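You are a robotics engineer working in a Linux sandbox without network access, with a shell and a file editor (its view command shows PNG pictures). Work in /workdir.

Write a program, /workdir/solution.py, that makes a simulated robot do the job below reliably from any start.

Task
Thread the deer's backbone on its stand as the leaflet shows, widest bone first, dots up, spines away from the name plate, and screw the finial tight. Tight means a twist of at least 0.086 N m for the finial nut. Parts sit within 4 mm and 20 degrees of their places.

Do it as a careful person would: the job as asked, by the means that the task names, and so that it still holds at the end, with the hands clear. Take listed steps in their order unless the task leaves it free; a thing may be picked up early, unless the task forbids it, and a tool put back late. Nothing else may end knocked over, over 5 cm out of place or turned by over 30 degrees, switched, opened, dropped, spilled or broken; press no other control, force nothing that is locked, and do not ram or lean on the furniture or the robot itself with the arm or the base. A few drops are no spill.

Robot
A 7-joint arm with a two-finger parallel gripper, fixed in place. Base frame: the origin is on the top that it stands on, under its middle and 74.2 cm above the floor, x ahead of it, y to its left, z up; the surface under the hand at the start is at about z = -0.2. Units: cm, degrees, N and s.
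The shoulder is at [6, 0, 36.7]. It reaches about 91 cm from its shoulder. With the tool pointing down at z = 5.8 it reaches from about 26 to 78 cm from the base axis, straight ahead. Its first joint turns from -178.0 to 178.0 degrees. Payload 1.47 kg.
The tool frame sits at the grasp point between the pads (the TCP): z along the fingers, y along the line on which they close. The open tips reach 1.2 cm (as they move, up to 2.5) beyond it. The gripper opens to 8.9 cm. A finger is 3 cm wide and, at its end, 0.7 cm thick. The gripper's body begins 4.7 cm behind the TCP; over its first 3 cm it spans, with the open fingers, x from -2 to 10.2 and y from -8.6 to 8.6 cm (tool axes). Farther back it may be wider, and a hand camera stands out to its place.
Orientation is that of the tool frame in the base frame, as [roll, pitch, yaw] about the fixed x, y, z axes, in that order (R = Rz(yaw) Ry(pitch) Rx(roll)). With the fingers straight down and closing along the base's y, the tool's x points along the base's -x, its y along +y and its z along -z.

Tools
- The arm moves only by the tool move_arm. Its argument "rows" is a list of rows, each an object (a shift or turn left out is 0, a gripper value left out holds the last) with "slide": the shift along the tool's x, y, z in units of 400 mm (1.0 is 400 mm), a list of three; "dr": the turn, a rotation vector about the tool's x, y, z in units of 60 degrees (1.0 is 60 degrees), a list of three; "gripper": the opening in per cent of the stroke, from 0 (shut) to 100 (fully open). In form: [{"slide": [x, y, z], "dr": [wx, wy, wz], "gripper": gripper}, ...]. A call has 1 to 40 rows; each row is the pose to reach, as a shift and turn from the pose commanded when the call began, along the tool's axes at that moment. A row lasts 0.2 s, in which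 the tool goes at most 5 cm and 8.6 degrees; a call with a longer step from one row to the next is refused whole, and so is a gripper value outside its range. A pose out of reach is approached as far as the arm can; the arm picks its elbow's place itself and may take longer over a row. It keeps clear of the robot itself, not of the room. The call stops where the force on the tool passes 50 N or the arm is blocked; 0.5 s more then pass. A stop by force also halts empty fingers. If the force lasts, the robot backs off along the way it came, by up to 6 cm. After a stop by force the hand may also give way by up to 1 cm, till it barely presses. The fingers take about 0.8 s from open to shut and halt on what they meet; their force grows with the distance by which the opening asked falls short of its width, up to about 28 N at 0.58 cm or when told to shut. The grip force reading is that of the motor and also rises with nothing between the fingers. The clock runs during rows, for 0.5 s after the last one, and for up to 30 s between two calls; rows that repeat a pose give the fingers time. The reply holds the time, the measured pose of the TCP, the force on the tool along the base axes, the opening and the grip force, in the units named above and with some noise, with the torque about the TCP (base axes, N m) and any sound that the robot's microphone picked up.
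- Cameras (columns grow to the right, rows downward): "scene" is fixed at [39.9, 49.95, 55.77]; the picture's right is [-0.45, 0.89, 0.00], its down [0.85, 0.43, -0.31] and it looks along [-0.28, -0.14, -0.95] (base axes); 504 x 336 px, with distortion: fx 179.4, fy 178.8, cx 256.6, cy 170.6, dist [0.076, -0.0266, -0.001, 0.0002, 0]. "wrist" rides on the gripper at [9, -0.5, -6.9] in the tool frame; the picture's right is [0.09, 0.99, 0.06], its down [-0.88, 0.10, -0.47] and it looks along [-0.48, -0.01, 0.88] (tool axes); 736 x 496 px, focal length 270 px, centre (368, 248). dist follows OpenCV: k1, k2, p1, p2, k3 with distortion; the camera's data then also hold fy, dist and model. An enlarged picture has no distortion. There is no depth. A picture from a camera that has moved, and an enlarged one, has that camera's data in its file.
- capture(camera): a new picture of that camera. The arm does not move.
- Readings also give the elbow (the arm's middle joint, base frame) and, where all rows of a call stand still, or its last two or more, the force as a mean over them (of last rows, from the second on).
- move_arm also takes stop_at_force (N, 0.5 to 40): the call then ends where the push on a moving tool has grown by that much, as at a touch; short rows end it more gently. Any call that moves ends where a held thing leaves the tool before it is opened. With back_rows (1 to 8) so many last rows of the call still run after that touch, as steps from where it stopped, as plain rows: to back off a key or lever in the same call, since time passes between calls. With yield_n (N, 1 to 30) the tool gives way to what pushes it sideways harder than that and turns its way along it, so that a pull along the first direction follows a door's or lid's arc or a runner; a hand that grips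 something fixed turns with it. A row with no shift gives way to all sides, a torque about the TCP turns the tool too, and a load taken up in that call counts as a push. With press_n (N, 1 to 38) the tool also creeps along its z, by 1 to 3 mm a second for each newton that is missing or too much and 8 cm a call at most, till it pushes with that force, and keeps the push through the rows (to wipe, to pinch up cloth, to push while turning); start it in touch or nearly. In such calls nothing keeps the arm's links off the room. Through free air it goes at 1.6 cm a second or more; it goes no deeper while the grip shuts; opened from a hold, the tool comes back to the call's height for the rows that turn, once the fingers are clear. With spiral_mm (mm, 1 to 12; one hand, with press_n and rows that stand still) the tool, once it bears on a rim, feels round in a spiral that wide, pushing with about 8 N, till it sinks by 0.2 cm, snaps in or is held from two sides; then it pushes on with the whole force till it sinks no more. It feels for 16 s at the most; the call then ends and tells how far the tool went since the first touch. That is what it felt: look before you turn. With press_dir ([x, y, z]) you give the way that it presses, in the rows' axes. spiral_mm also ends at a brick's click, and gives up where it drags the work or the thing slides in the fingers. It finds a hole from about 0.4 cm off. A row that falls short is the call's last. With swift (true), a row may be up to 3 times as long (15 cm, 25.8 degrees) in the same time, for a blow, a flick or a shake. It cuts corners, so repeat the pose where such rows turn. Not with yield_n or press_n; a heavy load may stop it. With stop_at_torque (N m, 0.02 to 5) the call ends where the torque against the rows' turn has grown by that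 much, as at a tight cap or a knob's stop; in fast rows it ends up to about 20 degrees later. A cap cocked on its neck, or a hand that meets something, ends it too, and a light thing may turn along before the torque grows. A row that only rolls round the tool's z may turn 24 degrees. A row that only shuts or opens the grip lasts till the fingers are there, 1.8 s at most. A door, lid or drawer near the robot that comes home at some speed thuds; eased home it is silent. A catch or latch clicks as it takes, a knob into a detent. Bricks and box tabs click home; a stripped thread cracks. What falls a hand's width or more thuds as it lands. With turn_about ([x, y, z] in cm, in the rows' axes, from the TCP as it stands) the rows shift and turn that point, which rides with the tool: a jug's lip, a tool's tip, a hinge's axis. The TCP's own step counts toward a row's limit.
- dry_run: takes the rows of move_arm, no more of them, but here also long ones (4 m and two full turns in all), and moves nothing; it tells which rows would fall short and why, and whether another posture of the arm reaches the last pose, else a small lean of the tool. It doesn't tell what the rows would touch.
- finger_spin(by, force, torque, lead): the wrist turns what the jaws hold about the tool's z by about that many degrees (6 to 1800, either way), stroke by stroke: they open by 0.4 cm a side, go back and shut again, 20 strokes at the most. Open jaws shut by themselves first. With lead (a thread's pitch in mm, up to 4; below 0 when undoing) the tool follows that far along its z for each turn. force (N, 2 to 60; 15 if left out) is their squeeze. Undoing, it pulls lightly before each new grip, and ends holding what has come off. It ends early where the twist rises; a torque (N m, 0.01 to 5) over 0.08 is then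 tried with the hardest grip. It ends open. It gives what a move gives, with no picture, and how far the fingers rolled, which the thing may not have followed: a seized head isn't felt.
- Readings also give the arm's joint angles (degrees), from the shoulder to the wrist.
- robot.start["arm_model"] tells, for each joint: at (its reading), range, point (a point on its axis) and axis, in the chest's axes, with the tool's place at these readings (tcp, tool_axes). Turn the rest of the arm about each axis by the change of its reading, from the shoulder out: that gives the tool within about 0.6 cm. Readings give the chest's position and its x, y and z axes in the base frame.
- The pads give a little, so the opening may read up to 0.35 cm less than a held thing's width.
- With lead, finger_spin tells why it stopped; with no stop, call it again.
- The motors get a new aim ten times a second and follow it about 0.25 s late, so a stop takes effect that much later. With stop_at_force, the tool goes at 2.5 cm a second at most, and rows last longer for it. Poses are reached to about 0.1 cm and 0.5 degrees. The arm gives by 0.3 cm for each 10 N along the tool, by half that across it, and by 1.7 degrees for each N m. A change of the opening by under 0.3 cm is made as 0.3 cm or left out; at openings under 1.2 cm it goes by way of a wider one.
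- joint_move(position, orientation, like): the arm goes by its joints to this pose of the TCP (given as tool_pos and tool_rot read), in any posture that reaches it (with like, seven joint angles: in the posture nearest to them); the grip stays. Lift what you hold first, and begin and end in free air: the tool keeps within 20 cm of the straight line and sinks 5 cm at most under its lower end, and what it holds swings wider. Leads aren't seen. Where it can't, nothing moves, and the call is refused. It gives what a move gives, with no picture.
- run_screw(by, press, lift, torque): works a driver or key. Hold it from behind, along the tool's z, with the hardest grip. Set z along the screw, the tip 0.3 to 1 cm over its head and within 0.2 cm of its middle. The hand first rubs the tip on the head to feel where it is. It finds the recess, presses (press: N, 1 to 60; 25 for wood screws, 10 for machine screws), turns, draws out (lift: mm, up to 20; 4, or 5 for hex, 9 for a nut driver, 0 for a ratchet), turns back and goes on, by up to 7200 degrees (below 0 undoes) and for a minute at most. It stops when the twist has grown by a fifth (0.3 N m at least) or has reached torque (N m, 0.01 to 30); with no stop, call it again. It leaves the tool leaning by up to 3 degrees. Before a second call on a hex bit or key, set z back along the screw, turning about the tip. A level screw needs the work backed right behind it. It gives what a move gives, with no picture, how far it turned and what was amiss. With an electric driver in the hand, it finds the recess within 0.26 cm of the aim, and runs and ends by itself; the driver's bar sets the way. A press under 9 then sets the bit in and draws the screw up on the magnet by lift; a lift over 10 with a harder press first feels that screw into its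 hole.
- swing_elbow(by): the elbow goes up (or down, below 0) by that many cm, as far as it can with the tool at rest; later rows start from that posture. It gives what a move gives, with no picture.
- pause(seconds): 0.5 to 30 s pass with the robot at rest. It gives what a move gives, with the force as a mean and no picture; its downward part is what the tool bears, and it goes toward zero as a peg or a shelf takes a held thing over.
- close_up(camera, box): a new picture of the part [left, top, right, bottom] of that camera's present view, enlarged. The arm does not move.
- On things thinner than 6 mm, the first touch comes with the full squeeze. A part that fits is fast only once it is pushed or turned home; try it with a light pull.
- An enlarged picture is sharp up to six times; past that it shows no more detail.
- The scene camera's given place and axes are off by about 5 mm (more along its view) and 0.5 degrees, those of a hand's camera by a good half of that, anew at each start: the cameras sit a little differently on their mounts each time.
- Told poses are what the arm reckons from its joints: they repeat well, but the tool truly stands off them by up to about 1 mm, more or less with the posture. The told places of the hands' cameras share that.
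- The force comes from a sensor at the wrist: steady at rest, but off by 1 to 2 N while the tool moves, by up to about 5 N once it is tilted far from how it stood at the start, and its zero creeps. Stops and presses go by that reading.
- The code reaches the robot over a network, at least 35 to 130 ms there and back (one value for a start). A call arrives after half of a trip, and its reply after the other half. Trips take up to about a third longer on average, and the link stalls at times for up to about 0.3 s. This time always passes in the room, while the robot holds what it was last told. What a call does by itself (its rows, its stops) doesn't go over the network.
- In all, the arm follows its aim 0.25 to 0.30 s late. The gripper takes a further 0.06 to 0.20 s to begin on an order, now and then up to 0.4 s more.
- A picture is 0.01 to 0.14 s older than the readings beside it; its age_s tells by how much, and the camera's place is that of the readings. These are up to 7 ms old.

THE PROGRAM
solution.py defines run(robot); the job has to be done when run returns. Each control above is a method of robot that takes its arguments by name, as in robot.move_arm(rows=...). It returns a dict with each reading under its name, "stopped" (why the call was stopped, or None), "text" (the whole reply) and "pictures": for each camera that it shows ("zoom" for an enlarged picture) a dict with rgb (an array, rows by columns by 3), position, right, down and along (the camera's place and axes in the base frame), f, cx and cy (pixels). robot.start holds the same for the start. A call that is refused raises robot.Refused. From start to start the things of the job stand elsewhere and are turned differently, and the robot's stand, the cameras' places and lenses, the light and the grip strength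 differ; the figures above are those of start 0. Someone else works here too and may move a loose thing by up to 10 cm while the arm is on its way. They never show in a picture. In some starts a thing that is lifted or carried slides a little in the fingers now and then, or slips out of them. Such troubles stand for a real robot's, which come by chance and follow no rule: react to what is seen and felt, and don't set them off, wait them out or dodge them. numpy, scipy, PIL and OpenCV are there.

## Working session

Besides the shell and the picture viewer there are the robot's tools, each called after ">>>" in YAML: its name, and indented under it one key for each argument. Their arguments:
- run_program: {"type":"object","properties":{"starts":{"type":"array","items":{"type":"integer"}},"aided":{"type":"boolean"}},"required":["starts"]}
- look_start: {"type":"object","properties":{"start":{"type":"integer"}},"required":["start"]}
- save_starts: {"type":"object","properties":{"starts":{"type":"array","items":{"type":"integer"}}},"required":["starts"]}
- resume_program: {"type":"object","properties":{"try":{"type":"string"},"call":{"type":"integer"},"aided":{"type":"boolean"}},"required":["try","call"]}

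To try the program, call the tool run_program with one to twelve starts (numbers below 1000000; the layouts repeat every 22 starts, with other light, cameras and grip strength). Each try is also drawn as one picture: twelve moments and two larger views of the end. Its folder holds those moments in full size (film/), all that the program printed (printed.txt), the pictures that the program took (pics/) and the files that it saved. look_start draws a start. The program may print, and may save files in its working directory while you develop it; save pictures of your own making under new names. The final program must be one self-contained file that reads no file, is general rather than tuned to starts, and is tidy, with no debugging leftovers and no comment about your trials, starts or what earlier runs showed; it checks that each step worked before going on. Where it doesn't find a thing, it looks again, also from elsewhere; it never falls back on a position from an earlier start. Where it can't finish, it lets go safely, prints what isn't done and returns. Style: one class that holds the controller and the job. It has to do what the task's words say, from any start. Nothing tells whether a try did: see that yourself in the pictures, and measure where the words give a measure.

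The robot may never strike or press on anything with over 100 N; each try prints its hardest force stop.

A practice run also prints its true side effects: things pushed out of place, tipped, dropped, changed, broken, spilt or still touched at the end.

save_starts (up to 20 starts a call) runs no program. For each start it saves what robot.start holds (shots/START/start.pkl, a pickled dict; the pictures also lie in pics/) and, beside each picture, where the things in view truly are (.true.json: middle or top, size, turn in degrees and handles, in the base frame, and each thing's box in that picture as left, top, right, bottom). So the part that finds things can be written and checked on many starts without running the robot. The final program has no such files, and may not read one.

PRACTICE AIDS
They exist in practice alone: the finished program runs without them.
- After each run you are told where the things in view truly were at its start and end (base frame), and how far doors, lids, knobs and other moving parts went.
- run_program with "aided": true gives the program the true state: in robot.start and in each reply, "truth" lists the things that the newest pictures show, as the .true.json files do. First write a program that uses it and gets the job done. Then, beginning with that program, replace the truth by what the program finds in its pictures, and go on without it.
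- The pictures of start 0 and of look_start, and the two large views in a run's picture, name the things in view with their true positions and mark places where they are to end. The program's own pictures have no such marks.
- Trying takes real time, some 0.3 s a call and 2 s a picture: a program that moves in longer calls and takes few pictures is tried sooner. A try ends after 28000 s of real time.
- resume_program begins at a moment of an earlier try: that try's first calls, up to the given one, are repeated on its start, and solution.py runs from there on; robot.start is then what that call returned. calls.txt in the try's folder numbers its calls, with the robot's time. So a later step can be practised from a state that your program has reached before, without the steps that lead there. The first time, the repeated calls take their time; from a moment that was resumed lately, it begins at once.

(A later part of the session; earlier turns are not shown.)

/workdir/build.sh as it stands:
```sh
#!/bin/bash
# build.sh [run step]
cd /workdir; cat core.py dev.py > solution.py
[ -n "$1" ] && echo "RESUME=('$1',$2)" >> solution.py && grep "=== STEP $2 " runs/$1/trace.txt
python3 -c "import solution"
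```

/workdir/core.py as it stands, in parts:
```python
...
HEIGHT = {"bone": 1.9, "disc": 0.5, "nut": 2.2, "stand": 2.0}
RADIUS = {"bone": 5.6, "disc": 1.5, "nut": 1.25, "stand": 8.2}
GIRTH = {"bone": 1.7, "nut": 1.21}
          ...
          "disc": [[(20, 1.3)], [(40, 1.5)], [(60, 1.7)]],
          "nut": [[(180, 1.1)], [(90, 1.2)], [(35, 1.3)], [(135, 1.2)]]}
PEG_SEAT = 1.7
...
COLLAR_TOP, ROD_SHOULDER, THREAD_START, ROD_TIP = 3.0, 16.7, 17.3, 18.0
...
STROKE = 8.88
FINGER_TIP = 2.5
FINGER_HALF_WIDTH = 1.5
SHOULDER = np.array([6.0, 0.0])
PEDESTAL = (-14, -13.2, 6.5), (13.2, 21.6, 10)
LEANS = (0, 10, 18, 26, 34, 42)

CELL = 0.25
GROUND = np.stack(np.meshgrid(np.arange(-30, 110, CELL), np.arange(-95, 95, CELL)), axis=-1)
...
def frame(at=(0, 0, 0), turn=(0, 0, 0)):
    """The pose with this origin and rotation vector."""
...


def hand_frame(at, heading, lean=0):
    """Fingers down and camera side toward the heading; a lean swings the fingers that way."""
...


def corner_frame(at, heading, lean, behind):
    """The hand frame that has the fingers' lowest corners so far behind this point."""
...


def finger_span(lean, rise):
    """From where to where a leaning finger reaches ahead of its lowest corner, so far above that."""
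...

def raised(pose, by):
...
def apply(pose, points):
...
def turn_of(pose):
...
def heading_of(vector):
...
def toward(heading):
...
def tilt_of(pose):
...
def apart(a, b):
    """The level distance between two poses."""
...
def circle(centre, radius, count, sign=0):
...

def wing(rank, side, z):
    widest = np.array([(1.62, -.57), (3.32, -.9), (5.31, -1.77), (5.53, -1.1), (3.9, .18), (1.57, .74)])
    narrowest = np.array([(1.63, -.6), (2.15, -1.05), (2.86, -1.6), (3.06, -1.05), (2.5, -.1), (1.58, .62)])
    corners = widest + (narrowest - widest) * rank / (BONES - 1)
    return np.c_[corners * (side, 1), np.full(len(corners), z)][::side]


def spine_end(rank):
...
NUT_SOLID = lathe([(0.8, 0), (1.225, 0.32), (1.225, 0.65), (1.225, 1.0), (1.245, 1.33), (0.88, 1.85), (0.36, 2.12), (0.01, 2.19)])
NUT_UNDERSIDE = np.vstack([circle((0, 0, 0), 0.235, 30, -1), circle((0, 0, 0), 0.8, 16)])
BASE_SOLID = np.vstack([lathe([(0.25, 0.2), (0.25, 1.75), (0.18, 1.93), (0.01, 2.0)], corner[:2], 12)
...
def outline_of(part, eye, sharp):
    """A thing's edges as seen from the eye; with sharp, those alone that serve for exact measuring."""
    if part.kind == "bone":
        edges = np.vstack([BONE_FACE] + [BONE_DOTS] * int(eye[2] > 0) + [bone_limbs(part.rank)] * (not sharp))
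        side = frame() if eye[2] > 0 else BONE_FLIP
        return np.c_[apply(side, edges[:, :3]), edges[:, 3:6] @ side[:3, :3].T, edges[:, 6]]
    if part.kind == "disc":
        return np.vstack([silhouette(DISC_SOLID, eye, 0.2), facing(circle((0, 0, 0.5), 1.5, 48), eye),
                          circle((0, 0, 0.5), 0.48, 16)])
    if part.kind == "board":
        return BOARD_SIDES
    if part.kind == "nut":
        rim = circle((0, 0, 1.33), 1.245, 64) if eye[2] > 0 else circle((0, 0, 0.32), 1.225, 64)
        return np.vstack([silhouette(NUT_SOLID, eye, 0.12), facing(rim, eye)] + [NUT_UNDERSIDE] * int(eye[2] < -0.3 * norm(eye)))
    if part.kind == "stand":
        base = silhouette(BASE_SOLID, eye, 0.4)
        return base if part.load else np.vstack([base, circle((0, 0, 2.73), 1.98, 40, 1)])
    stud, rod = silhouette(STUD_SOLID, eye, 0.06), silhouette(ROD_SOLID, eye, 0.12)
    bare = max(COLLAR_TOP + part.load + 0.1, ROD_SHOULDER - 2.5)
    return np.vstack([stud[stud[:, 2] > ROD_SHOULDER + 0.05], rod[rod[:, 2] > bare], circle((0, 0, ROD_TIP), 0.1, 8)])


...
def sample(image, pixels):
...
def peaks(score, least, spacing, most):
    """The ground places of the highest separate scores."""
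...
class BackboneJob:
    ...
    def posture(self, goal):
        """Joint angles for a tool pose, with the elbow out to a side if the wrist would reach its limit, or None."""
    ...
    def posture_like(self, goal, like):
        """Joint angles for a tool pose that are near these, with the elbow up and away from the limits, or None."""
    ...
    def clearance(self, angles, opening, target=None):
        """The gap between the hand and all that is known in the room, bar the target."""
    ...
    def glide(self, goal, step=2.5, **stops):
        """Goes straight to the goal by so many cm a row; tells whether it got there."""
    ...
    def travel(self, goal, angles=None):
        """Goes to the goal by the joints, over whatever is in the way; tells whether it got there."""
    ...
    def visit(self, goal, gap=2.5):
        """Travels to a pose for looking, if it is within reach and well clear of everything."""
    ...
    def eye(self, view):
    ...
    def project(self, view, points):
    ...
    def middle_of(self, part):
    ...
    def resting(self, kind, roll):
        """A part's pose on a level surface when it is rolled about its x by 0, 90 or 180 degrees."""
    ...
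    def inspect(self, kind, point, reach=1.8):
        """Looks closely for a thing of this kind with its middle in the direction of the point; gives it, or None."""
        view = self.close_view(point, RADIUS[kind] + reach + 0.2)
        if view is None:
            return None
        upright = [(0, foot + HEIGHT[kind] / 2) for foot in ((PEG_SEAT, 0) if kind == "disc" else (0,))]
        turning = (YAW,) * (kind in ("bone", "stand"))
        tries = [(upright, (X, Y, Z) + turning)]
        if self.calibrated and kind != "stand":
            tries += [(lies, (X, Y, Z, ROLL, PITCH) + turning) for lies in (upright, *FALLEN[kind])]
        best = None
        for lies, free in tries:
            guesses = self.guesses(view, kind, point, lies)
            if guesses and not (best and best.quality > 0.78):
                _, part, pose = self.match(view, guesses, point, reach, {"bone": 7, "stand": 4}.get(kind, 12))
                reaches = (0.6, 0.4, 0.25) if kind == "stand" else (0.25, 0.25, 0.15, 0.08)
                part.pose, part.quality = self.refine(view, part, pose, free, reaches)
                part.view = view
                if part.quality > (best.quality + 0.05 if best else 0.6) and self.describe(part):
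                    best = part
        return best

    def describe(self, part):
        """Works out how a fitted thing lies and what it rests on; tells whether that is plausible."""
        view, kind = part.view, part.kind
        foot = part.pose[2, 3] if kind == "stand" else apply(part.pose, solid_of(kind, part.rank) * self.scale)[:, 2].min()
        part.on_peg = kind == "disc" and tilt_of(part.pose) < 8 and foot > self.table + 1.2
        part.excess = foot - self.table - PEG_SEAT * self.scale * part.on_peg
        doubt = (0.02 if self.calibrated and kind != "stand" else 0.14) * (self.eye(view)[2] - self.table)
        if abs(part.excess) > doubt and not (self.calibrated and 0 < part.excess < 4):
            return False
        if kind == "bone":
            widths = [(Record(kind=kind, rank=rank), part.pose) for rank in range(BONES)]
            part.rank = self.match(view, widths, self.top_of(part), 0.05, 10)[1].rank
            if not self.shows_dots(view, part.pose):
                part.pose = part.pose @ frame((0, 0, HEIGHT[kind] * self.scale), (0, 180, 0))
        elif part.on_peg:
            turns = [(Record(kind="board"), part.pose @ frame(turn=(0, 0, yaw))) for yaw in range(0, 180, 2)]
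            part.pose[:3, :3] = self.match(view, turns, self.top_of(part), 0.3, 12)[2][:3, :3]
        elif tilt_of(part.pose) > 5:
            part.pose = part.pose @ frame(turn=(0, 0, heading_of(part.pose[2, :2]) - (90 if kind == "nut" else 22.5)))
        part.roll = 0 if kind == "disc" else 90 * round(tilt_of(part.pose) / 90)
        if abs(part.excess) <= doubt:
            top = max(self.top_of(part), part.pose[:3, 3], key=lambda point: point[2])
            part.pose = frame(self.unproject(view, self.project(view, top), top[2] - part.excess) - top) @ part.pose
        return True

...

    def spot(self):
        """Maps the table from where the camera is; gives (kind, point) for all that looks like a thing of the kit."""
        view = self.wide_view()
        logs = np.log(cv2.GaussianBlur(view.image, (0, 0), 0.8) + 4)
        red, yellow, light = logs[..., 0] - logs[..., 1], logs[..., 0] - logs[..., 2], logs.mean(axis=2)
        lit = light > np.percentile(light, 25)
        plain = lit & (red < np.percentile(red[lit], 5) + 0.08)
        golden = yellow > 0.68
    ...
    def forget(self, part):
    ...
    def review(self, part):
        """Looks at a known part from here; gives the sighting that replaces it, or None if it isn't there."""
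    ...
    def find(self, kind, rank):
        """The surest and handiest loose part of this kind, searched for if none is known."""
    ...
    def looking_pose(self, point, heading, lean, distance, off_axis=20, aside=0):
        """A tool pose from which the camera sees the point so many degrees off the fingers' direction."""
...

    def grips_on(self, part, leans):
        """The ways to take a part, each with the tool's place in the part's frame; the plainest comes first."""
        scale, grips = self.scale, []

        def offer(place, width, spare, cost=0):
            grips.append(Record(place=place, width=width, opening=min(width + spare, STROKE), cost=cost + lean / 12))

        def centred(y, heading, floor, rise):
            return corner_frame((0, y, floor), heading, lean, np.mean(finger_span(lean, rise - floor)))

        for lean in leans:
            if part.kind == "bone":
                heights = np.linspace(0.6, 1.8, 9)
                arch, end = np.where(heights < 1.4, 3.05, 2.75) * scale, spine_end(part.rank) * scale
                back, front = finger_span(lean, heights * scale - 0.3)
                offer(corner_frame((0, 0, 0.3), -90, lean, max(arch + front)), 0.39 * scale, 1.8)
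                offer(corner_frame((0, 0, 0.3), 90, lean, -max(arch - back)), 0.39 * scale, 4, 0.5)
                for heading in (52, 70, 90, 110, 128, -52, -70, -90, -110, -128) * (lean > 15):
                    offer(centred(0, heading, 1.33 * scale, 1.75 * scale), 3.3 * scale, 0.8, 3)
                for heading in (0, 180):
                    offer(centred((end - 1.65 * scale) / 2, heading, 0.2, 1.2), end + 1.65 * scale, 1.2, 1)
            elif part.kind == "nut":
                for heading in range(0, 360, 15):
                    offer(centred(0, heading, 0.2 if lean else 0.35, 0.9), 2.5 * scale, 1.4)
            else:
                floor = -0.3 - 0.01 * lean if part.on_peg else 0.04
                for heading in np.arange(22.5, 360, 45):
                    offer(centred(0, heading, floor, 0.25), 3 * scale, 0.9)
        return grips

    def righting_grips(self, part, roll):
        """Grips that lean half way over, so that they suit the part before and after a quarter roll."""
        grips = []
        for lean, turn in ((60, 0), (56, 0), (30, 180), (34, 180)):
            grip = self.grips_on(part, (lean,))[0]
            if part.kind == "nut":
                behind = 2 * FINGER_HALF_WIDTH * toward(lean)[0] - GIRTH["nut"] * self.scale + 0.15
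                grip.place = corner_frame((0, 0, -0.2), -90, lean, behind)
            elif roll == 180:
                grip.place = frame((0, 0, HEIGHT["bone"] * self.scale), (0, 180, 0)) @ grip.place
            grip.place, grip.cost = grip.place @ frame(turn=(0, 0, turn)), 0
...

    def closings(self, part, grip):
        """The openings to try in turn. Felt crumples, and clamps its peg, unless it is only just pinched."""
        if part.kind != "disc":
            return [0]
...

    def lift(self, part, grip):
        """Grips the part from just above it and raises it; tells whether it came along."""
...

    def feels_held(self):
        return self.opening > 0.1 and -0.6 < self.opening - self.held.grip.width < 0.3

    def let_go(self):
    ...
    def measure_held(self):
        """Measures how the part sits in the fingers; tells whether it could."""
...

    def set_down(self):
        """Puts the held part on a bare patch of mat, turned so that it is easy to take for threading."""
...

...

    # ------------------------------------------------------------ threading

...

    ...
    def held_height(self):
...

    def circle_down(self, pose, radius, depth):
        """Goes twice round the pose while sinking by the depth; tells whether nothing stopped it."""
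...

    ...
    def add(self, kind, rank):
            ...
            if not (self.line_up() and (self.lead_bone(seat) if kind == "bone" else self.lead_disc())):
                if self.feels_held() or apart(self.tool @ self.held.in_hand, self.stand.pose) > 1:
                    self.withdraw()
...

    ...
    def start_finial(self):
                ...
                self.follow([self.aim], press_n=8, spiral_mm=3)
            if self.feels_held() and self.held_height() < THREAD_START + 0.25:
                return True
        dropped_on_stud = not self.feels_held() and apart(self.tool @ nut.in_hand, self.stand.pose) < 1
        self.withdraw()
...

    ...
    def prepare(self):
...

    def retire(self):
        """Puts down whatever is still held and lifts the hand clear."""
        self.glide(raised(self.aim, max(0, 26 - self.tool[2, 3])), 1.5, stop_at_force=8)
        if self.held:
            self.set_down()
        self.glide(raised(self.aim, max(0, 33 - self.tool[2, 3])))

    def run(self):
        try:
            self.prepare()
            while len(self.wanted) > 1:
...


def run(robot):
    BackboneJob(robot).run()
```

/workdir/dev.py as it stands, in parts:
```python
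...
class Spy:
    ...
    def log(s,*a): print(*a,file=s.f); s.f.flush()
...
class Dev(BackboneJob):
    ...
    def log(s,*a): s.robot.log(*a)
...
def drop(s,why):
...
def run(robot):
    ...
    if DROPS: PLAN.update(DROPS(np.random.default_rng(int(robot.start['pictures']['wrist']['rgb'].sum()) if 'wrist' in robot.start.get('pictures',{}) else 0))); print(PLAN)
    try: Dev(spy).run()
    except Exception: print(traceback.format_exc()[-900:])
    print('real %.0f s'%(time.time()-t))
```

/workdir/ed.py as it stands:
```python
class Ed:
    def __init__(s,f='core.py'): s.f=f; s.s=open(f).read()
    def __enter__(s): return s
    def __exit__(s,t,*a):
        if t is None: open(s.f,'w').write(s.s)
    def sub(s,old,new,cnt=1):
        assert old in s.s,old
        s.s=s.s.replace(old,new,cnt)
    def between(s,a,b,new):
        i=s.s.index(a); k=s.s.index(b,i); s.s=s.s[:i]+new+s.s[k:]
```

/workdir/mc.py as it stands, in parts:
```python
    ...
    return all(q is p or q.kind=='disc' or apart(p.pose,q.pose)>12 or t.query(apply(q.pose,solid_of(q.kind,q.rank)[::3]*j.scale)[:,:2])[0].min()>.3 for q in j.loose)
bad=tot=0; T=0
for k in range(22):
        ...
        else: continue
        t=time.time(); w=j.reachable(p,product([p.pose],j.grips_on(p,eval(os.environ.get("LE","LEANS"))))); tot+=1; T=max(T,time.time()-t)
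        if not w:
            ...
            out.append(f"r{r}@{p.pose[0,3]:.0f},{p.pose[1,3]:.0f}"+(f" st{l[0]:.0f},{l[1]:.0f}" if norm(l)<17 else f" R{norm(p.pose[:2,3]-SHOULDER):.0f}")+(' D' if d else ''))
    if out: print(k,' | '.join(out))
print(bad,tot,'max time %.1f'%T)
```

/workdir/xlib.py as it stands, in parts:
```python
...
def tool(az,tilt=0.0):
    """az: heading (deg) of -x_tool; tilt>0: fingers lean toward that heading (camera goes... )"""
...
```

View /workdir/v/a.png

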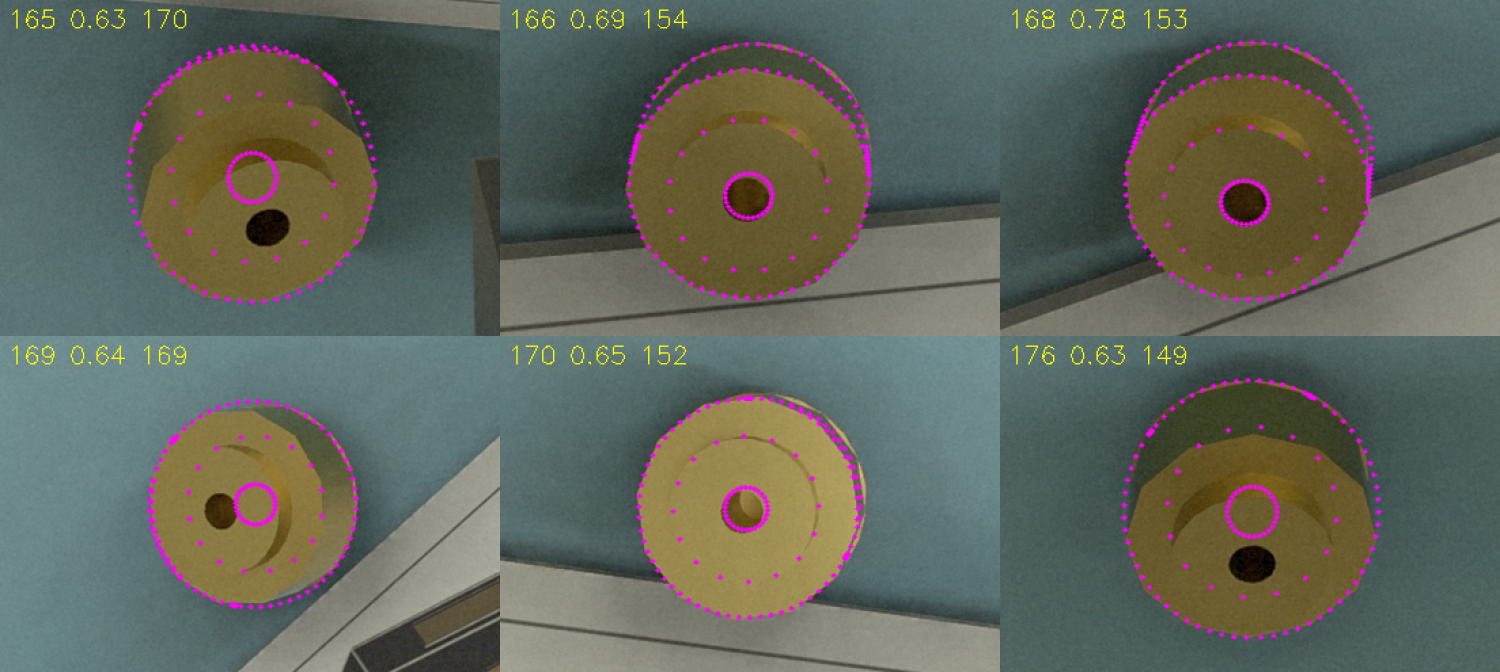

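```bash
cd /workdir && sed -i 's/circle((0, 0, 0), 0.235, 30, -1)/circle((0, 0, 0), 0.22, 30, 1)/; s/"nut": \[\[(180, 1.1)\], \[(90, 1.2)\], \[(35, 1.3)\], \[(135, 1.2)\]\]/"nut": [[(180, 1.1), (153, 1.1), (125, 1.2)], [(90, 1.2)], [(35, 1.3)]]/' core.py && python3 t11.py
```

```text
023_start13 11 0.92/  0 0.90/  1 0.58/180 0.50/ 87 0.66/ 43
023_start13 155 0.96/  0 0.93/  0 0.64/146 0.65/ 89 0.86/ 41
023_start13 162 0.59/  0 0.93/ 20 0.88/153 0.62/ 87 0.90/ 26
023_start13 165 0.52/  0 0.70/  8 0.85/152 0.57/ 87 0.89/ 29
023_start13 166 0.56/  0 0.70/  9 0.87/154 0.65/ 91 0.72/ 30
023_start13 167 0.49/  0 0.58/ 12 0.92/154 0.64/ 81 0.78/ 26
023_start13 168 0.51/  0 0.55/ 10 0.94/154 0.53/ 88 0.90/ 24
023_start13 169 0.67/  0 0.79/ 25 0.90/152 0.55/ 86 0.94/ 29
023_start13 170 0.59/  0 0.66/  7 0.86/152 0.61/ 91 0.87/ 29
023_start13 171 0.69/  0 0.80/  9 0.89/152 0.59/ 91 0.93/ 29
023_start13 172 0.64/  0 0.66/ 11 0.84/151 0.50/ 83 0.86/ 28
023_start13 173 0.70/  0 0.75/  5 0.87/152 0.51/ 89 0.94/ 29
023_start13 174 0.70/  0 0.80/  4 0.87/152 0.50/ 88 0.94/ 29
023_start13 175 0.51/  0 0.59/ 14 0.87/154 0.55/ 91 0.88/ 25
023_start13 176 0.79/  0 0.85/  1 0.80/179 0.67/ 86 0.77/ 40
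021_start0 15 0.92/  0 0.92/  1 0.69/177 0.72/ 82 0.85/ 36
021_start0 163 0.94/  0 0.94/  1 0.77/177 0.66/ 87 0.85/ 39
021_start3 18 0.91/  0 0.93/  0 0.53/155 0.56/ 86 0.84/ 28
021_start3 130 0.93/  0 0.94/  0 0.72/178 0.67/ 80 0.74/ 35
022_start10 12 0.97/  0 0.98/  0 0.47/179 0.62/ 88 0.61/ 34
022_start10 169 0.91/  0 0.93/  1 0.75/177 0.61/ 91 0.76/ 35
022_start4 19 0.94/  0 0.94/  1 0.69/177 0.46/ 91 0.75/ 40
022_start4 152 0.38/  0 0.33/  6 0.34/125 0.62/ 91 0.44/ 41
023_start16 20 0.89/  0 0.87/  1 0.70/177 0.42/ 90 0.89/  1
023_start20 33 0.93/  0 0.96/  1 0.54/180 0.57/ 93 0.56/ 36
023_start20 150 0.94/  0 0.95/  0 0.74/178 0.57/ 78 0.85/ 37
023_start20 157 0.96/  0 0.93/  0 0.68/178 0.64/ 80 0.85/ 38
023_start20 158 0.97/  0 0.97/  0 0.77/177 0.68/ 74 0.72/ 37
```

```bash
cd /workdir && cat > /tmp/e.py <<'EOF'
from ed import Ed
with Ed() as e:
    e.sub("LEANS = (0, 10, 18, 26, 34, 42)","LEANS = (0, 10, 18, 26, 34, 42, 52)")
    e.sub('''            if guesses and not (best and best.quality > 0.78):''','''            if guesses and (kind == "nut" or not best or best.quality < 0.78):''')
    e.sub('''                if part.quality > (best.quality + 0.05 if best else 0.6) and self.describe(part):
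                    best = part''','''                if part.quality > 0.6 and self.describe(part) and (not best or part.quality > best.quality + 0.05):
                    best = part''')
    e.sub('''        if kind == "bone":
            widths =''','''        if kind == "nut" and sees_underside(apply(inv(part.pose), self.eye(view))):
            if not self.shows_hole(view, part.pose):
                return False
            part.quality += 0.3
        if kind == "bone":
            widths =''')
    e.sub("[NUT_UNDERSIDE] * int(eye[2] < -0.3 * norm(eye))","[NUT_UNDERSIDE] * sees_underside(eye)")
    e.sub('''def wing(rank''','''def sees_underside(eye):
    return bool(eye[2] < -0.3 * norm(eye))


def wing(rank''')
    e.sub('''    def spot(self):''','''    def shows_hole(self, view, pose):
        """Whether the nut's hole is where this pose puts it; by its outline alone the nut is much the same either way up."""
        rings = np.array([circle((0, 0, 0), radius, 16)[:, :3] for radius in (0.15, 0.35)]) * self.scale
        inside, around = sample(view.image.mean(axis=2), self.project(view, apply(pose, rings)))
        return (inside < 0.9 * around).mean() > 0.7

    def spot(self):''')
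    e.between('''    def grips_on(self''','''    def closings(self''','''    def grips_on(self, part, leans):
        """The ways to take an upright part, each with the tool's place in the part's frame; the plainest comes first."""
        scale, grips = self.scale, []

        def offer(place, width, spare, cost=0):
            grips.append(Record(place=place, width=width, opening=min(width + spare, STROKE), cost=cost + lean / 12))

        def centred(y, heading, floor, rise):
            return corner_frame((0, y, floor), heading, lean, np.mean(finger_span(lean, rise - floor)))

        for lean in leans:
            if part.kind == "bone":
                heights = np.linspace(0.6, 1.8, 9)
                arch, end = np.where(heights < 1.4, 3.05, 2.75) * scale, spine_end(part.rank) * scale
                back, front = finger_span(lean, heights * scale - 0.3)
                offer(corner_frame((0, 0, 0.3), -90, lean, max(arch + front)), 0.39 * scale, 1.8)
                offer(corner_frame((0, 0, 0.3), 90, lean, -max(arch - back)), 0.39 * scale, 4, 0.5)
                for heading in (52, 70, 90, 110, 128, -52, -70, -90, -110, -128) * (lean > 15):
                    offer(centred(0, heading, 1.33 * scale, 1.75 * scale), 3.3 * scale, 0.8, 3)
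                for heading in (0, 180):
                    offer(centred((end - 1.65 * scale) / 2, heading, 0.2, 1.2), end + 1.65 * scale, 1.2, 1)
                continue
            if part.kind == "nut":
                place, width, spare = centred(0, 0, 0.2 if lean else 0.35, 0.9), 2.5 * scale, 1.4
            else:
                place, width, spare = centred(0, 22.5, -0.3 - 0.01 * lean if part.on_peg else 0.04, 0.25), 3 * scale, 0.9
            offer(place, width, spare)
            if 0 < lean < 20:
                offer(place @ frame(turn=(0, 0, 180)), width, spare, 6)
        return grips

    def rolling_grip(self, part, lean, turn):
        """A grip from the side of the part's y, whose fingers clear the table when it lies upright or with its y up."""
        grip = self.grips_on(part, (lean,))[0]
        if part.kind == "nut":
            behind = 2 * FINGER_HALF_WIDTH * toward(lean)[0] - GIRTH["nut"] * self.scale + 0.15
            grip.place = corner_frame((0, 0, 0.15 if part.roll == 180 else -0.2), -90, lean, behind)
        grip.place = grip.place @ frame(turn=(0, 0, turn))
        return grip

    def righting_grips(self, part):
        """Grips that lean half way over, so that they suit a fallen part before and after a quarter roll."""
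        choices = [(60, 0), (56, 0)] + [(30, 180), (34, 180)] * ((part.kind, part.roll) != ("bone", 90))
        return [self.rolling_grip(part, *choice) for choice in choices]

    def shifting_grips(self, part):
        """Grips that serve only to move a part, as it lies, to a handier place."""
        if part.roll == 90:
            return [self.rolling_grip(part, *choice) for choice in ((85, 0), (85, 180), (72, 0))]
        return self.grips_on(part, LEANS)[0 if part.roll else 1:]

    def next_grips(self, part):
        """The grips that bring a part nearer to the rod."""
        if part.roll:
            return self.righting_grips(part)
        return self.grips_on(part, LEANS[:-1]) if part.kind == "disc" else self.grips_on(part, (0,))[:1]

    def ways_to(self, part, grips):
        """The ways to reach the part with these grips, from every side that its shape allows."""
        step = 360 if part.kind == "bone" or part.roll == 90 else 45 if part.on_peg else 15
        for grip in grips * (part.roll == 180):
            grip.place = frame((0, 0, HEIGHT[part.kind] * self.scale), (0, 180, 0)) @ grip.place
        return self.reachable(part, [part.pose @ frame(turn=(0, 0, yaw)) for yaw in range(0, 360, step)], grips)

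    def reachable(self, part, poses, grips):
        """The ways for the hand to come to these grips on the part at these poses, from above or aslant; the easiest first."""
        ways = []
        for grip, pose in product(grips, poses):
            if ways and grip.cost > min(way.cost for way in ways) + 1:
                continue
            goal = pose @ grip.place
            corners = apply(goal, [(x, y * grip.width / 2, FINGER_TIP) for x in (-1.5, 1.5) for y in (-1, 1)])
            low = self.posture(goal) if corners[:, 2].min() > self.table - 0.25 and goal[2, 2] < -0.4 else None
            for slant in (0, 11)[:0 if low is None else 1 if part.on_peg or tilt_of(goal) > 160 else 2]:
                entry = np.r_[-slant * goal[:2, 2], 5]
                high = self.posture_like(frame(entry) @ goal, low)
                gap = 0 if high is None else min(self.clearance(each, grip.opening, part) for each in np.linspace(low, high, 3))
                if gap > 0.6:
                    strain = max(0, abs(low[6]) - 150) + max(0, 45 - low[3], low[3] - 160) + abs(high - self.angles).max() / 13
                    cost = grip.cost + strain / 15 + slant / 4 + 8 * abs(goal[2, 1]) + 4 * (1 + goal[2, 2]) + 2 * max(0, 2.5 - gap)
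                    ways.append(Record(pose=pose, grip=grip, entry=entry, angles=high, cost=cost))
                    break
        return sorted(ways, key=lambda way: way.cost)

    @staticmethod
    def along(way, share):
        """The tool's pose on a way, from the grip (0) to the entry (1)."""
        return frame(share * way.entry) @ way.pose @ way.grip.place

    def approach(self, ways):
        """Travels to the entry of the first of the ways that there is a route to; gives that way, or None."""
        for way in islice(ways, 4):
            if not self.held:
                self.grip(way.grip.opening)
            if self.travel(self.along(way, 1), way.angles):
                return way
        return None

    def pick(self, part, ways):
        """Takes the part in one of these ways after a last look; tells whether it is held."""
        way = self.approach(ways)
        seen = way and self.review(part)
        if not seen or (seen.rank, seen.roll) != (part.rank, part.roll):
            return False
        symmetry = {"bone": 360, "disc": 45 if seen.on_peg else 1, "nut": 1}[part.kind]
        turns = round(turn_of(inv(seen.pose) @ way.pose)[2] / symmetry)
        change = inv(way.pose) @ seen.pose @ frame(turn=(0, 0, turns * symmetry))
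        ways = self.reachable(seen, [way.pose @ change], [way.grip])
        return bool(ways) and norm(turn_of(change)) < 20 and apart(self.along(ways[0], 1), self.tool) < 2 and self.lift(seen, ways[0])

''')
    e.between('''    def lift(self''','''    def feels_held''','''    def lift(self, part, way):
        """Goes in along the way, grips the part and comes out again; tells whether the part came along."""
        goal = self.along(way, 0)
        self.glide(self.along(way, 0.5))
        self.glide(goal, 0.4, stop_at_force=5)
        for closing in self.closings(part, way.grip):
            if self.tool[2, 3] > goal[2, 3] + 0.2:
                break
            self.grip(closing)
            self.held, part.grip, part.in_hand = part, way.grip, inv(self.tool) @ way.pose
            if self.feels_held():
                self.glide(self.along(way, 0.28), 0.25)
                self.glide(self.along(way, 1), 1.2)
                if self.measure_held() if part.kind == "disc" else self.feels_held():
                    self.forget(part)
                    return True
                if self.feels_held():
                    self.glide(goal, 0.4, stop_at_force=3)
            self.let_go()
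        self.glide(self.along(way, 1))
        return False

''')
    e.between('''    def set_down(self''','''    # ------------------------------------------------------------ threading''','''    def set_down(self, roll):
        """Puts the held part on a bare patch of mat with this roll, turned so that it is easy to take again."""
        part = self.held

        def lying(way):
            return Record(kind=part.kind, rank=part.rank, quality=part.quality, pose=way.pose, roll=roll, on_peg=False)

        room = cv2.distanceTransform(np.uint8(self.bare), cv2.DIST_L2, 5) * CELL
        detour = abs(norm(GROUND - SHOULDER, axis=2) - 48) / 6 + norm(GROUND - self.tool[:2, 3], axis=2) / 25
        foot = self.table + 0.4 * part.on_peg
        for place in peaks(np.float32(20 + np.minimum(room, 12) - detour) * (room > RADIUS[part.kind] + 1.5), 0, 6, 10):
            if self.opening < 0.1:
                return self.let_go()
            poses = [frame((*place, foot), (0, 0, yaw)) @ self.resting(part.kind, roll) for yaw in range(0, 360, 20)]
            way = self.approach(way for way in self.reachable(part, poses, [part.grip])
                                if self.ways_to(lying(way), self.next_grips(lying(way))[:2]))
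            if way:
                self.glide(self.along(way, 0), 0.25, stop_at_force=3)
                self.let_go()
                self.loose.append(lying(way))
                return self.glide(self.along(way, 1))
        raise RuntimeError("there is no room to put it down")

    def fetch(self, kind, rank):
        """Gets a part of this kind into the hand in a grip fit for threading; first rights or shifts it if need be."""
        if self.held and not self.measure_held():
            self.set_down(0)
        for attempt in range(16):
            if self.held:
                return
            part = self.find(kind, rank)
            ways = self.ways_to(part, self.next_grips(part)) if attempt % 5 < 4 or kind == "disc" else []
            roll = part.roll - 90 * bool(ways)
            ways = ways or self.ways_to(part, self.shifting_grips(part))
            if not ways:
                heading = heading_of(part.pose[:2, 3] - SHOULDER) + 137 * attempt
                if any(self.visit(self.looking_pose(self.middle_of(part), heading, 10, far)) for far in (18, 26, 36)):
                    self.review(part)
            elif self.pick(part, ways[attempt // 4 % len(ways):]) and roll >= 0:
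                self.set_down(roll)
        if not self.held:
            raise RuntimeError("it could not be picked up")

''')
    e.sub('''            if self.feels_held() and self.held_height() < THREAD_START + 0.25:
                return True
''','''            if self.feels_held() and self.held_height() < THREAD_START + 0.25 and self.held_offset() < 0.4:
                return True
''')
    e.sub("not self.feels_held() and apart(self.tool @ nut.in_hand, self.stand.pose) < 1","not self.feels_held() and self.held_offset() < 1")
    e.sub("self.feels_held() or apart(self.tool @ self.held.in_hand, self.stand.pose) > 1","self.feels_held() or self.held_offset() > 1")
    e.sub('''    def circle_down(''','''    def held_offset(self):
        return apart(self.tool @ self.held.in_hand, self.stand.pose)

    def circle_down(''')
    e.between('''    def retire(self''','''    def run(self)''','''    def retire(self):
        """Leaves whatever is still held on the rod, if it is there, or else on the table, and lifts the hand clear."""
        if self.held and self.held_offset() < 0.4 and self.held_height() < ROD_TIP - 0.3:
            self.let_go()
        self.glide(raised(self.aim, max(0, 26 - self.tool[2, 3])), 1.5, stop_at_force=8)
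        if self.held:
            self.set_down(self.held.roll)
        self.glide(raised(self.aim, max(0, 33 - self.tool[2, 3])))

''')
with Ed('mc.py') as e:
    e.sub('j.reachable(p,product([p.pose],j.grips_on(p,eval(os.environ.get("LE","LEANS")))))','j.ways_to(p,j.next_grips(p)); direct+=bool(w); w=w or j.ways_to(p,j.shifting_grips(p))')
    e.sub('bad=tot=0','direct=bad=tot=0')
    e.sub("        t=time.time(); w=","        p.roll=int(os.environ.get('ROLL',0)); p.pose=p.pose@j.resting(p.kind,p.roll)\n        t=time.time(); w=")
    e.sub("print(bad,tot,","print(bad,tot,'direct',direct,")
    e.sub("if out: print","if out and os.environ.get('V'): print")
EOF
python3 /tmp/e.py; (V=1 python3 mc.py move 30 & python3 mc.py stand 8 ; ROLL=180 python3 mc.py stand 8;  ROLL=90 python3 mc.py stand 8; wait; python3 mc.py stand 5 disc & python3 mc.py stand 3 nut; ROLL=180 python3 mc.py stand 3 nut; ROLL=90 python3 mc.py stand 3 nut; wait)
```

```text
1 160 direct 107 max time 0.7
1 160 direct 61 max time 0.7
25 160 direct 74 max time 0.1
0 r1@10,13 R14
1 r4@14,-1 R8
2 r4@94,-18 R90 | r4@90,-20 R87
3 r1@12,-0 R6 | r1@16,1 R10
9 r4@51,71 R84
10 r4@10,4 R6 | r4@11,6 R7 | r4@13,12 R13
12 r5@10,-4 R6 | r2@8,11 R11 | r5@11,-14 st-10,-8 | r5@14,-12 st-12,-5
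13 r2@10,1 R4
15 600 direct 395 max time 1.4
0 60 direct 51 max time 1.3
1 100 direct 98 max time 3.5
0 60 direct 59 max time 2.0
21 60 direct 26 max time 0.1
```

```bash
cd /workdir && cat > /tmp/e.py <<'EOF'
from ed import Ed
with Ed() as e:
    e.sub('''            roll = part.roll - 90 * bool(ways)
            ways = ways or self.ways_to(part, self.shifting_grips(part))
''','''            shifting = not ways
            if shifting:
                ways = self.ways_to(part, self.shifting_grips(part))
''')
    e.sub('''len(ways):]) and roll >= 0:
                self.set_down(roll)''','''len(ways):]) and (shifting or part.roll):
                self.set_down(part.roll if shifting else part.roll - 90)''')
with Ed('dev.py') as e:
    e.sub('''def run(robot):
''','''DRILL=None
def drill(s,rng):
    s.prepare(); s.k+=1
    for kind,rank,n in DRILL(rng):
        try:
            for i in range(n+1):
                s.log(f'=== STEP {s.k} after call {s.robot.n}'); c=s.robot.n
                s.fetch(kind,rank); ok=s.measure_held(); print(s.k,kind,rank,'fetched',ok,'calls',s.robot.n-c); s.k+=1
                if i==n: s.set_down(0); break
                room=cv2.distanceTransform(np.uint8(s.bare), cv2.DIST_L2, 5)*CELL
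                for place in peaks(np.float32(20+np.minimum(room,18)-abs(norm(GROUND-SHOULDER,axis=2)-48)/4),0,6,6):
                    if s.travel(hand_frame((*place,rng.uniform(12,22)),heading_of(place-SHOULDER)+rng.uniform(-40,40),rng.uniform(40,85) if kind=='bone' else rng.uniform(0,60))): break
                drop(s,'drill'); s.let_go(); s.travel(hand_frame(s.tool[:3,3]+(0,0,3),heading_of(s.tool[:2,3]-SHOULDER)))
        except RuntimeError as e: print(s.k,kind,rank,'FAILED',e); s.k+=1; s.retire()
def run(robot):
''')
    e.sub('''    try: Dev(spy).run()
''','''    try: drill(Dev(spy),np.random.default_rng(int(abs(robot.start['tool_pos'][0])*100))) if DRILL else Dev(spy).run()
''')
EOF
python3 /tmp/e.py; ./build.sh; echo "DRILL=lambda r:[('bone',int(r.integers(0,3)),2),('bone',int(r.integers(3,6)),2),('nut',0,3)]" >> solution.py; cp core.py keep/core_v4.py
```

```text
(no output)
```

>>> run_program:
  starts: [1,3,8,11]
  aided: true

```text
start 1: the program ran to its end; ended at 679 s after 512 calls; force stops 0; side effects: none; picture: runs/024_start1/film.png
truly, at the start (base frame, cm): red-dotted vertebra middle [51.3, -34.2, 0.1], turned 99.0 degrees; felt disc middle [56.2, -17.1, 1.1], turned -34.0 degrees; orange-dotted vertebra middle [56.0, -9.0, 0.1], turned 153.0 degrees; felt disc middle [60.4, -19.9, 1.1], turned -34.0 degrees; yellow-dotted vertebra middle [21.2, 20.0, 0.1], turned -60.0 degrees; felt disc middle [64.5, -22.8, 1.1], turned -34.0 degrees; green-dotted vertebra middle [36.2, -3.8, 0.1], turned 31.0 degrees; felt disc middle [68.7, -25.6, 1.1], turned -34.0 degrees; blue-dotted vertebra middle [18.0, -7.8, 0.1], turned 85.0 degrees; felt disc middle [72.8, -28.4, 1.1], turned -34.0 degrees; purple-dotted vertebra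 middle [38.5, -23.7, 0.1], turned 118.0 degrees; finial nut middle [70.1, -41.9, 0.3], turned 134.0 degrees; backbone leaflet middle [64.2, 10.6, 12.2], turned -53.0 degrees; backbone stand middle [45.4, -13.0, 7.9], turned -45.0 degrees; disc board middle [64.5, -22.8, 0.4], turned -34.0 degrees
truly, at the end (base frame, cm): red-dotted vertebra middle [43.8, -37.1, 2.3], turned 140.0 degrees; felt disc middle [56.2, -17.1, 1.1], turned -34.0 degrees; orange-dotted vertebra middle [56.0, -9.0, 0.1], turned 153.0 degrees; felt disc middle [60.4, -19.9, 1.1], turned -34.0 degrees; yellow-dotted vertebra middle [21.2, 20.0, 0.1], turned -60.0 degrees; felt disc middle [64.5, -22.8, 1.1], turned -34.0 degrees; green-dotted vertebra middle [36.2, -3.8, 0.1], turned 31.0 degrees; felt disc middle [68.7, -25.6, 1.1], turned -34.0 degrees; felt disc middle [72.8, -28.4, 1.1], turned -34.0 degrees; purple-dotted vertebra middle [80.2, -58.1, 0.1], turned -65.0 degrees; finial nut middle [27.9, -37.2, 0.3], turned -13.0 degrees; backbone stand middle [45.4, -13.0, 7.9], turned -45.0 degrees; disc board middle [64.5, -22.8, 0.4], turned -34.0 degrees
2 bone 0 fetched True calls 10
3 bone 0 FAILED it was not found
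4 bone 5 fetched True calls 11
5 bone 5 FAILED it could not be picked up
6 nut 0 fetched True calls 23
7 nut 0 fetched True calls 19
8 nut 0 fetched True calls 20
9 nut 0 fetched True calls 48
real 802 s

start 3: the program ran to its end; ended at 863 s after 593 calls; force stops 0; side effects: none; picture: runs/024_start3/film.png
truly, at the start (base frame, cm): red-dotted vertebra middle [29.5, -53.9, 0.5], turned 26.0 degrees; felt disc middle [39.8, -38.7, 1.4], turned -55.0 degrees; orange-dotted vertebra middle [19.6, -4.0, 0.5], turned 51.0 degrees; felt disc middle [42.8, -42.8, 1.4], turned -55.0 degrees; yellow-dotted vertebra middle [17.0, -24.2, 0.5], turned -164.0 degrees; felt disc middle [45.7, -47.0, 1.4], turned -55.0 degrees; green-dotted vertebra middle [38.8, -62.4, 0.5], turned 69.0 degrees; felt disc middle [48.7, -51.1, 1.4], turned -55.0 degrees; blue-dotted vertebra middle [34.3, -31.8, 0.5], turned 96.0 degrees; felt disc middle [51.6, -55.3, 1.4], turned -55.0 degrees; purple-dotted vertebra middle [3.8, -32.4, 0.5], turned -165.0 degrees; finial nut middle [37.1, -46.6, 0.6], turned -123.0 degrees; backbone stand middle [26.3, -37.8, 8.3], turned -52.0 degrees; backbone leaflet middle [49.2, -20.4, 13.2], turned -55.0 degrees; disc board middle [45.7, -47.0, 0.8], turned -55.0 degrees
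truly, at the end (base frame, cm): red-dotted vertebra middle [12.0, -48.5, 2.7], turned 0.0 degrees; felt disc middle [39.8, -38.7, 1.4], turned -55.0 degrees; orange-dotted vertebra middle [19.6, -4.0, 0.5], turned 51.0 degrees; felt disc middle [42.8, -42.8, 1.4], turned -55.0 degrees; yellow-dotted vertebra middle [17.0, -24.2, 0.5], turned -164.0 degrees; felt disc middle [45.7, -47.0, 1.4], turned -55.0 degrees; green-dotted vertebra middle [38.8, -62.4, 0.5], turned 69.0 degrees; felt disc middle [48.7, -51.1, 1.4], turned -55.0 degrees; blue-dotted vertebra middle [16.2, -88.0, 0.5], turned 39.0 degrees; felt disc middle [51.6, -55.3, 1.4], turned -55.0 degrees; purple-dotted vertebra middle [3.8, -32.4, 0.5], turned -165.0 degrees; finial nut middle [-8.3, -40.0, 0.6], turned -118.0 degrees; backbone stand middle [26.3, -37.8, 8.3], turned -52.0 degrees
2 bone 0 fetched True calls 10
3 bone 0 FAILED it was not found
4 bone 4 fetched True calls 10
5 bone 4 fetched True calls 32
6 bone 4 FAILED it could not be picked up
7 nut 0 fetched True calls 10
8 nut 0 fetched True calls 94
9 nut 0 fetched True calls 41
10 nut 0 fetched True calls 52
real 965 s

start 8: the program ran to its end; ended at 660 s after 418 calls; force stops 24, the hardest at 162 N; side effects: none; picture: runs/024_start8/film.png
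truly, at the start (base frame, cm): red-dotted vertebra middle [34.7, -13.1, 0.0], turned -8.0 degrees; felt disc middle [65.9, -10.1, 1.0], turned -30.0 degrees; orange-dotted vertebra middle [32.7, 12.0, 0.0], turned 0.0 degrees; felt disc middle [70.3, -12.7, 1.0], turned -30.0 degrees; yellow-dotted vertebra middle [62.4, -21.3, 0.0], turned -31.0 degrees; felt disc middle [74.7, -15.2, 1.0], turned -30.0 degrees; green-dotted vertebra middle [46.9, 12.7, 0.0], turned -84.0 degrees; felt disc middle [79.1, -17.7, 1.0], turned -30.0 degrees; blue-dotted vertebra middle [59.9, 0.9, 0.0], turned 108.0 degrees; felt disc middle [83.5, -20.2, 1.0], turned -30.0 degrees; purple-dotted vertebra middle [52.8, -27.0, 0.0], turned 71.0 degrees; finial nut middle [56.3, -15.6, 0.2], turned 96.0 degrees; backbone leaflet middle [71.9, 14.3, 12.7], turned -40.0 degrees; backbone stand middle [49.3, -6.9, 7.9], turned 7.0 degrees
truly, at the end (base frame, cm): red-dotted vertebra middle [34.7, -13.1, 0.0], turned -8.0 degrees; felt disc middle [65.9, -10.1, 1.0], turned -30.0 degrees; orange-dotted vertebra middle [32.7, 12.0, 0.0], turned 0.0 degrees; felt disc middle [70.3, -12.7, 1.0], turned -30.0 degrees; yellow-dotted vertebra middle [47.7, 49.2, 0.0], turned -141.0 degrees; felt disc middle [74.7, -15.2, 1.0], turned -30.0 degrees; green-dotted vertebra middle [40.6, 32.1, 0.0], turned -100.0 degrees; felt disc middle [79.1, -17.7, 1.0], turned -30.0 degrees; blue-dotted vertebra middle [59.9, 0.9, 0.0], turned 108.0 degrees; felt disc middle [83.5, -20.2, 1.0], turned -30.0 degrees; purple-dotted vertebra middle [52.8, -27.0, 0.0], turned 71.0 degrees; finial nut middle [31.7, -28.3, 0.2], turned -156.0 degrees; backbone stand middle [49.3, -6.9, 7.9], turned 7.0 degrees
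2 bone 2 fetched True calls 10
3 bone 2 FAILED it could not be picked up
4 bone 3 fetched True calls 11
5 bone 3 fetched True calls 18
6 bone 3 FAILED it could not be picked up
7 nut 0 fetched True calls 11
8 nut 0 fetched True calls 17
9 nut 0 fetched True calls 16
10 nut 0 fetched True calls 15
real 605 s

start 11: the program ran to its end; ended at 829 s after 615 calls; force stops 101, the hardest at 164 N; side effects: none; picture: runs/024_start11/film.png
truly, at the start (base frame, cm): red-dotted vertebra middle [24.7, 6.7, 0.7], turned 132.0 degrees; felt disc middle [52.7, -12.2, 1.7], turned -41.0 degrees; orange-dotted vertebra middle [35.2, -29.6, 0.7], turned 118.0 degrees; felt disc middle [56.5, -15.6, 1.7], turned -41.0 degrees; yellow-dotted vertebra middle [60.7, -51.3, 0.7], turned 66.0 degrees; felt disc middle [60.3, -19.0, 1.7], turned -41.0 degrees; green-dotted vertebra middle [39.6, -39.0, 0.7], turned -33.0 degrees; felt disc middle [64.2, -22.3, 1.7], turned -41.0 degrees; blue-dotted vertebra middle [44.9, -2.4, 0.7], turned 31.0 degrees; felt disc middle [68.0, -25.7, 1.7], turned -41.0 degrees; purple-dotted vertebra middle [21.4, -14.3, 0.7], turned -29.0 degrees; finial nut middle [75.1, -28.0, 0.8], turned -32.0 degrees; backbone stand middle [41.6, -15.5, 8.6], turned -43.0 degrees; disc board middle [60.3, -19.0, 1.0], turned -41.0 degrees; backbone leaflet middle [60.1, 6.9, 13.0], turned -48.0 degrees
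truly, at the end (base frame, cm): red-dotted vertebra middle [24.7, 6.7, 0.7], turned 132.0 degrees; felt disc middle [52.7, -12.2, 1.7], turned -41.0 degrees; orange-dotted vertebra middle [49.8, -32.0, 0.7], turned -20.0 degrees; felt disc middle [56.5, -15.6, 1.7], turned -41.0 degrees; yellow-dotted vertebra middle [60.7, -51.3, 0.7], turned 66.0 degrees; felt disc middle [60.3, -19.0, 1.7], turned -41.0 degrees; green-dotted vertebra middle [39.6, -39.0, 0.7], turned -33.0 degrees; felt disc middle [64.2, -22.3, 1.7], turned -41.0 degrees; blue-dotted vertebra middle [32.7, 56.1, 0.7], turned 40.0 degrees; felt disc middle [68.0, -25.7, 1.7], turned -41.0 degrees; purple-dotted vertebra middle [21.4, -14.3, 0.7], turned -29.0 degrees; finial nut middle [48.7, 43.1, 0.5], turned -32.0 degrees
2 bone 1 fetched True calls 10
3 bone 1 FAILED it was not found
4 bone 4 fetched True calls 10
5 bone 4 FAILED it could not be picked up
6 nut 0 fetched True calls 70
7 nut 0 fetched True calls 19
8 nut 0 FAILED it could not be picked up
real 847 s
```

```bash
cd /workdir && for s in 8 11; do echo "### $s"; n=$(grep -n STOP runs/024_start$s/trace.txt | head -1 | cut -d: -f1); sed -n "$((n-12)),$((n+8))p" runs/024_start$s/trace.txt | grep -v "^  match" | cut -c1-330; done; grep -h STOP runs/024_start{8,11}/trace.txt | sed 's/.*STOP//' | sed 's/[0-9.]\+/N/g' | cut -c1-200| sort | uniq -c
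```

```text
### 8
  refine bone pic[49] q0.69 [48.42 48.21 -0.88] yaw 40.1 tilt 0.1 d [ 0.03  0.03 -0.05]
  refine bone pic[49] q0.71 [48.42 48.18 -0.84] yaw 40.1 tilt 0.4 d [ 0.48  0.19 -1.11]
  refine bone pic[49] q0.28 [48.74 49.66  1.34] yaw -11.2 tilt 88.3 d [ 0.21 -0.4   0.52]
< inspect bone2 [48.42 48.19  1.01] yaw -139.9 tilt 180.0 (1.8s)
< survey True (8.2s)
< reachable [2] (0.0s)
> pick bone2 [48.42 48.19  1.01] yaw -139.9 tilt 180.0 [2]
   #85 t100.5 move_arm 2  [42.36, 20.98, 34.97] F [-0.6, -0.1, 0.3] Tz -0.01 w 2.13 0.0  ['mean force: [-0.59, -0.05, 0.32]']
   #86 t102.7 joint_move   [48.64, 46.35, 18.64] F [0.5, -0.3, 0.6] Tz 0.0 w 2.13 0.0 q [ 53  42   0  80 -21  62 -42] STOP the force on the tool passed its limit at 66 N (the readings are from after the stop); the commanded pose is now the measured one ['stops so far: 1, the hardest at 66 N', 'stopped: the force on the tool pass
   #87 t103.8 move_arm 2  [48.59, 46.38, 18.57] F [-0.1, 0.0, 0.0] Tz 0.01 w 2.13 0.0  ['mean force: [-0.13, 0.04, -0.01]', 'stops so far: 1, the hardest at 66 N']
   #88 t105.0 joint_move   [47.76, 48.31, 15.09] F [-2.6, -1.5, -0.2] Tz 0.07 w 2.08 0.1 q [ 56  49   0  75 -25  64 -45] STOP the force on the tool passed its limit at 82 N (the readings are from after the stop); the commanded pose is now the measured one ['stops so far: 2, the hardest at 82 N', 'stopped: the force on the tool p
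< pick False (6.5s)
< reachable [2] (0.0s)
> pick bone2 [48.42 48.19  1.01] yaw -139.9 tilt 180.0 [2]
   #89 t106.1 move_arm 2  [47.82, 48.24, 15.05] F [-3.0, -2.8, 0.1] Tz 0.04 w 2.08 0.1  ['mean force: [-1.99, -1.92, 0.21]', 'stops so far: 2, the hardest at 82 N']
   #90 t107.1 joint_move   [47.98, 48.31, 14.88] F [-1.3, -0.7, 0.2] Tz 0.05 w 1.79 0.0 q [ 56  49   0  76 -26  63 -45] STOP the force on the tool passed its limit at 54 N (the readings are from after the stop); the commanded pose is now the measured one ['stops so far: 3, the hardest at 82 N', 'stopped: the force on the tool pa
   #91 t108.3 move_arm 2  [47.95, 48.17, 14.81] F [-4.4, -4.9, 1.4] Tz 0.02 w 2.08 0.1  ['mean force: [-3.89, -4.28, 1.51]', 'stops so far: 3, the hardest at 82 N']
### 11
  refine bone pic[169] q0.12 [-8.89 32.68 -0.93] yaw -56.0 tilt 0.0 d [-0.47 -0.02 -0.68]
  refine bone pic[169] q0.13 [-9.11 32.58 -1.11] yaw -55.2 tilt 3.6 d [-0.69 -0.12 -0.86]
  refine bone pic[169] q0.11 [-8.48 32.11  0.58] yaw -40.9 tilt 33.4 d [-0.35 -0.16 -0.28]
  refine bone pic[169] q0.18 [-9.05 32.41  1.52] yaw 147.0 tilt 88.5 d [0.17 0.13 0.11]
< inspect None (1.9s)
< survey True (14.0s)
< reachable [1] (0.0s)
> pick bone4 [33.37 54.95 -0.25] yaw 39.5 tilt 0.0 [1]
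   #307 t391.3 move_arm 2  [29.35, 23.39, 35.02] F [-0.8, 0.3, -0.1] Tz -0.04 w 2.15 0.0  ['mean force: [-0.77, 0.3, -0.14]']
   #308 t394.4 joint_move   [36.33, 42.39, 26.48] F [-2.2, -0.4, -0.7] Tz 0.04 w 2.15 0.1 q [ 51  13   1 112  10  56  21] STOP the force on the tool passed its limit at 69 N (the readings are from after the stop); the commanded pose is now the measured one ['stops so far: 1, the hardest at 69 N', 'stopped: the force on the tool 
< pick False (3.8s)
< reachable [1] (0.0s)
> pick bone4 [33.37 54.95 -0.25] yaw 39.5 tilt 0.0 [1]
   #309 t395.4 move_arm 2  [36.44, 42.3, 26.56] F [-1.4, -0.3, -1.0] Tz 0.01 w 2.15 0.1  ['mean force: [-1.7, -0.15, -1.02]', 'stops so far: 1, the hardest at 69 N']
   #310 t396.8 joint_move   [36.0, 45.57, 24.51] F [-0.9, 0.1, -1.0] Tz -0.05 w 2.15 0.0 q [ 56  15  -1 114   7  44  43] STOP the force on the tool passed its limit at 72 N (the readings are from after the stop); the commanded pose is now the measured one ['stops so far: 2, the hardest at 72 N', 'stopped: the force on the tool p
< pick False (1.7s)
< reachable [1] (0.0s)
> pick bone4 [33.37 54.95 -0.25] yaw 39.5 tilt 0.0 [1]
      1  stopped in row N: the force on the tool changed by as much as was asked; the commanded pose now lies on the row's line, as far along as the tool got ['hardest press of base, trunk or arm so far: N N'
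      3  stopped in row N: the force on the tool changed by as much as was asked; the commanded pose now lies on the row's line, as far along as the tool got ['stops so far: N, the hardest at N N', "stopped i
      2  stopped in row N: the force on the tool passed its limit at N N (the readings are from after the stop); the commanded pose is now the measured one ['mean force: [-N, -N, N]', 'stops so far: N, the ha
      1  the arm was blocked (hand on something outside); the commanded pose is now the measured one ['the wrist leant on something, up to N N', 'hardest press of base, trunk or arm so far: N N', 'stops so fa
      4  the force on the tool passed its limit at N N (the readings are from after the stop); the commanded pose is now the measured one ['hardest press of base, trunk or arm so far: N N', 'stops so far: N, 
    119  the force on the tool passed its limit at N N (the readings are from after the stop); the commanded pose is now the measured one ['stops so far: N, the hardest at N N', 'stopped: the force on the too
```

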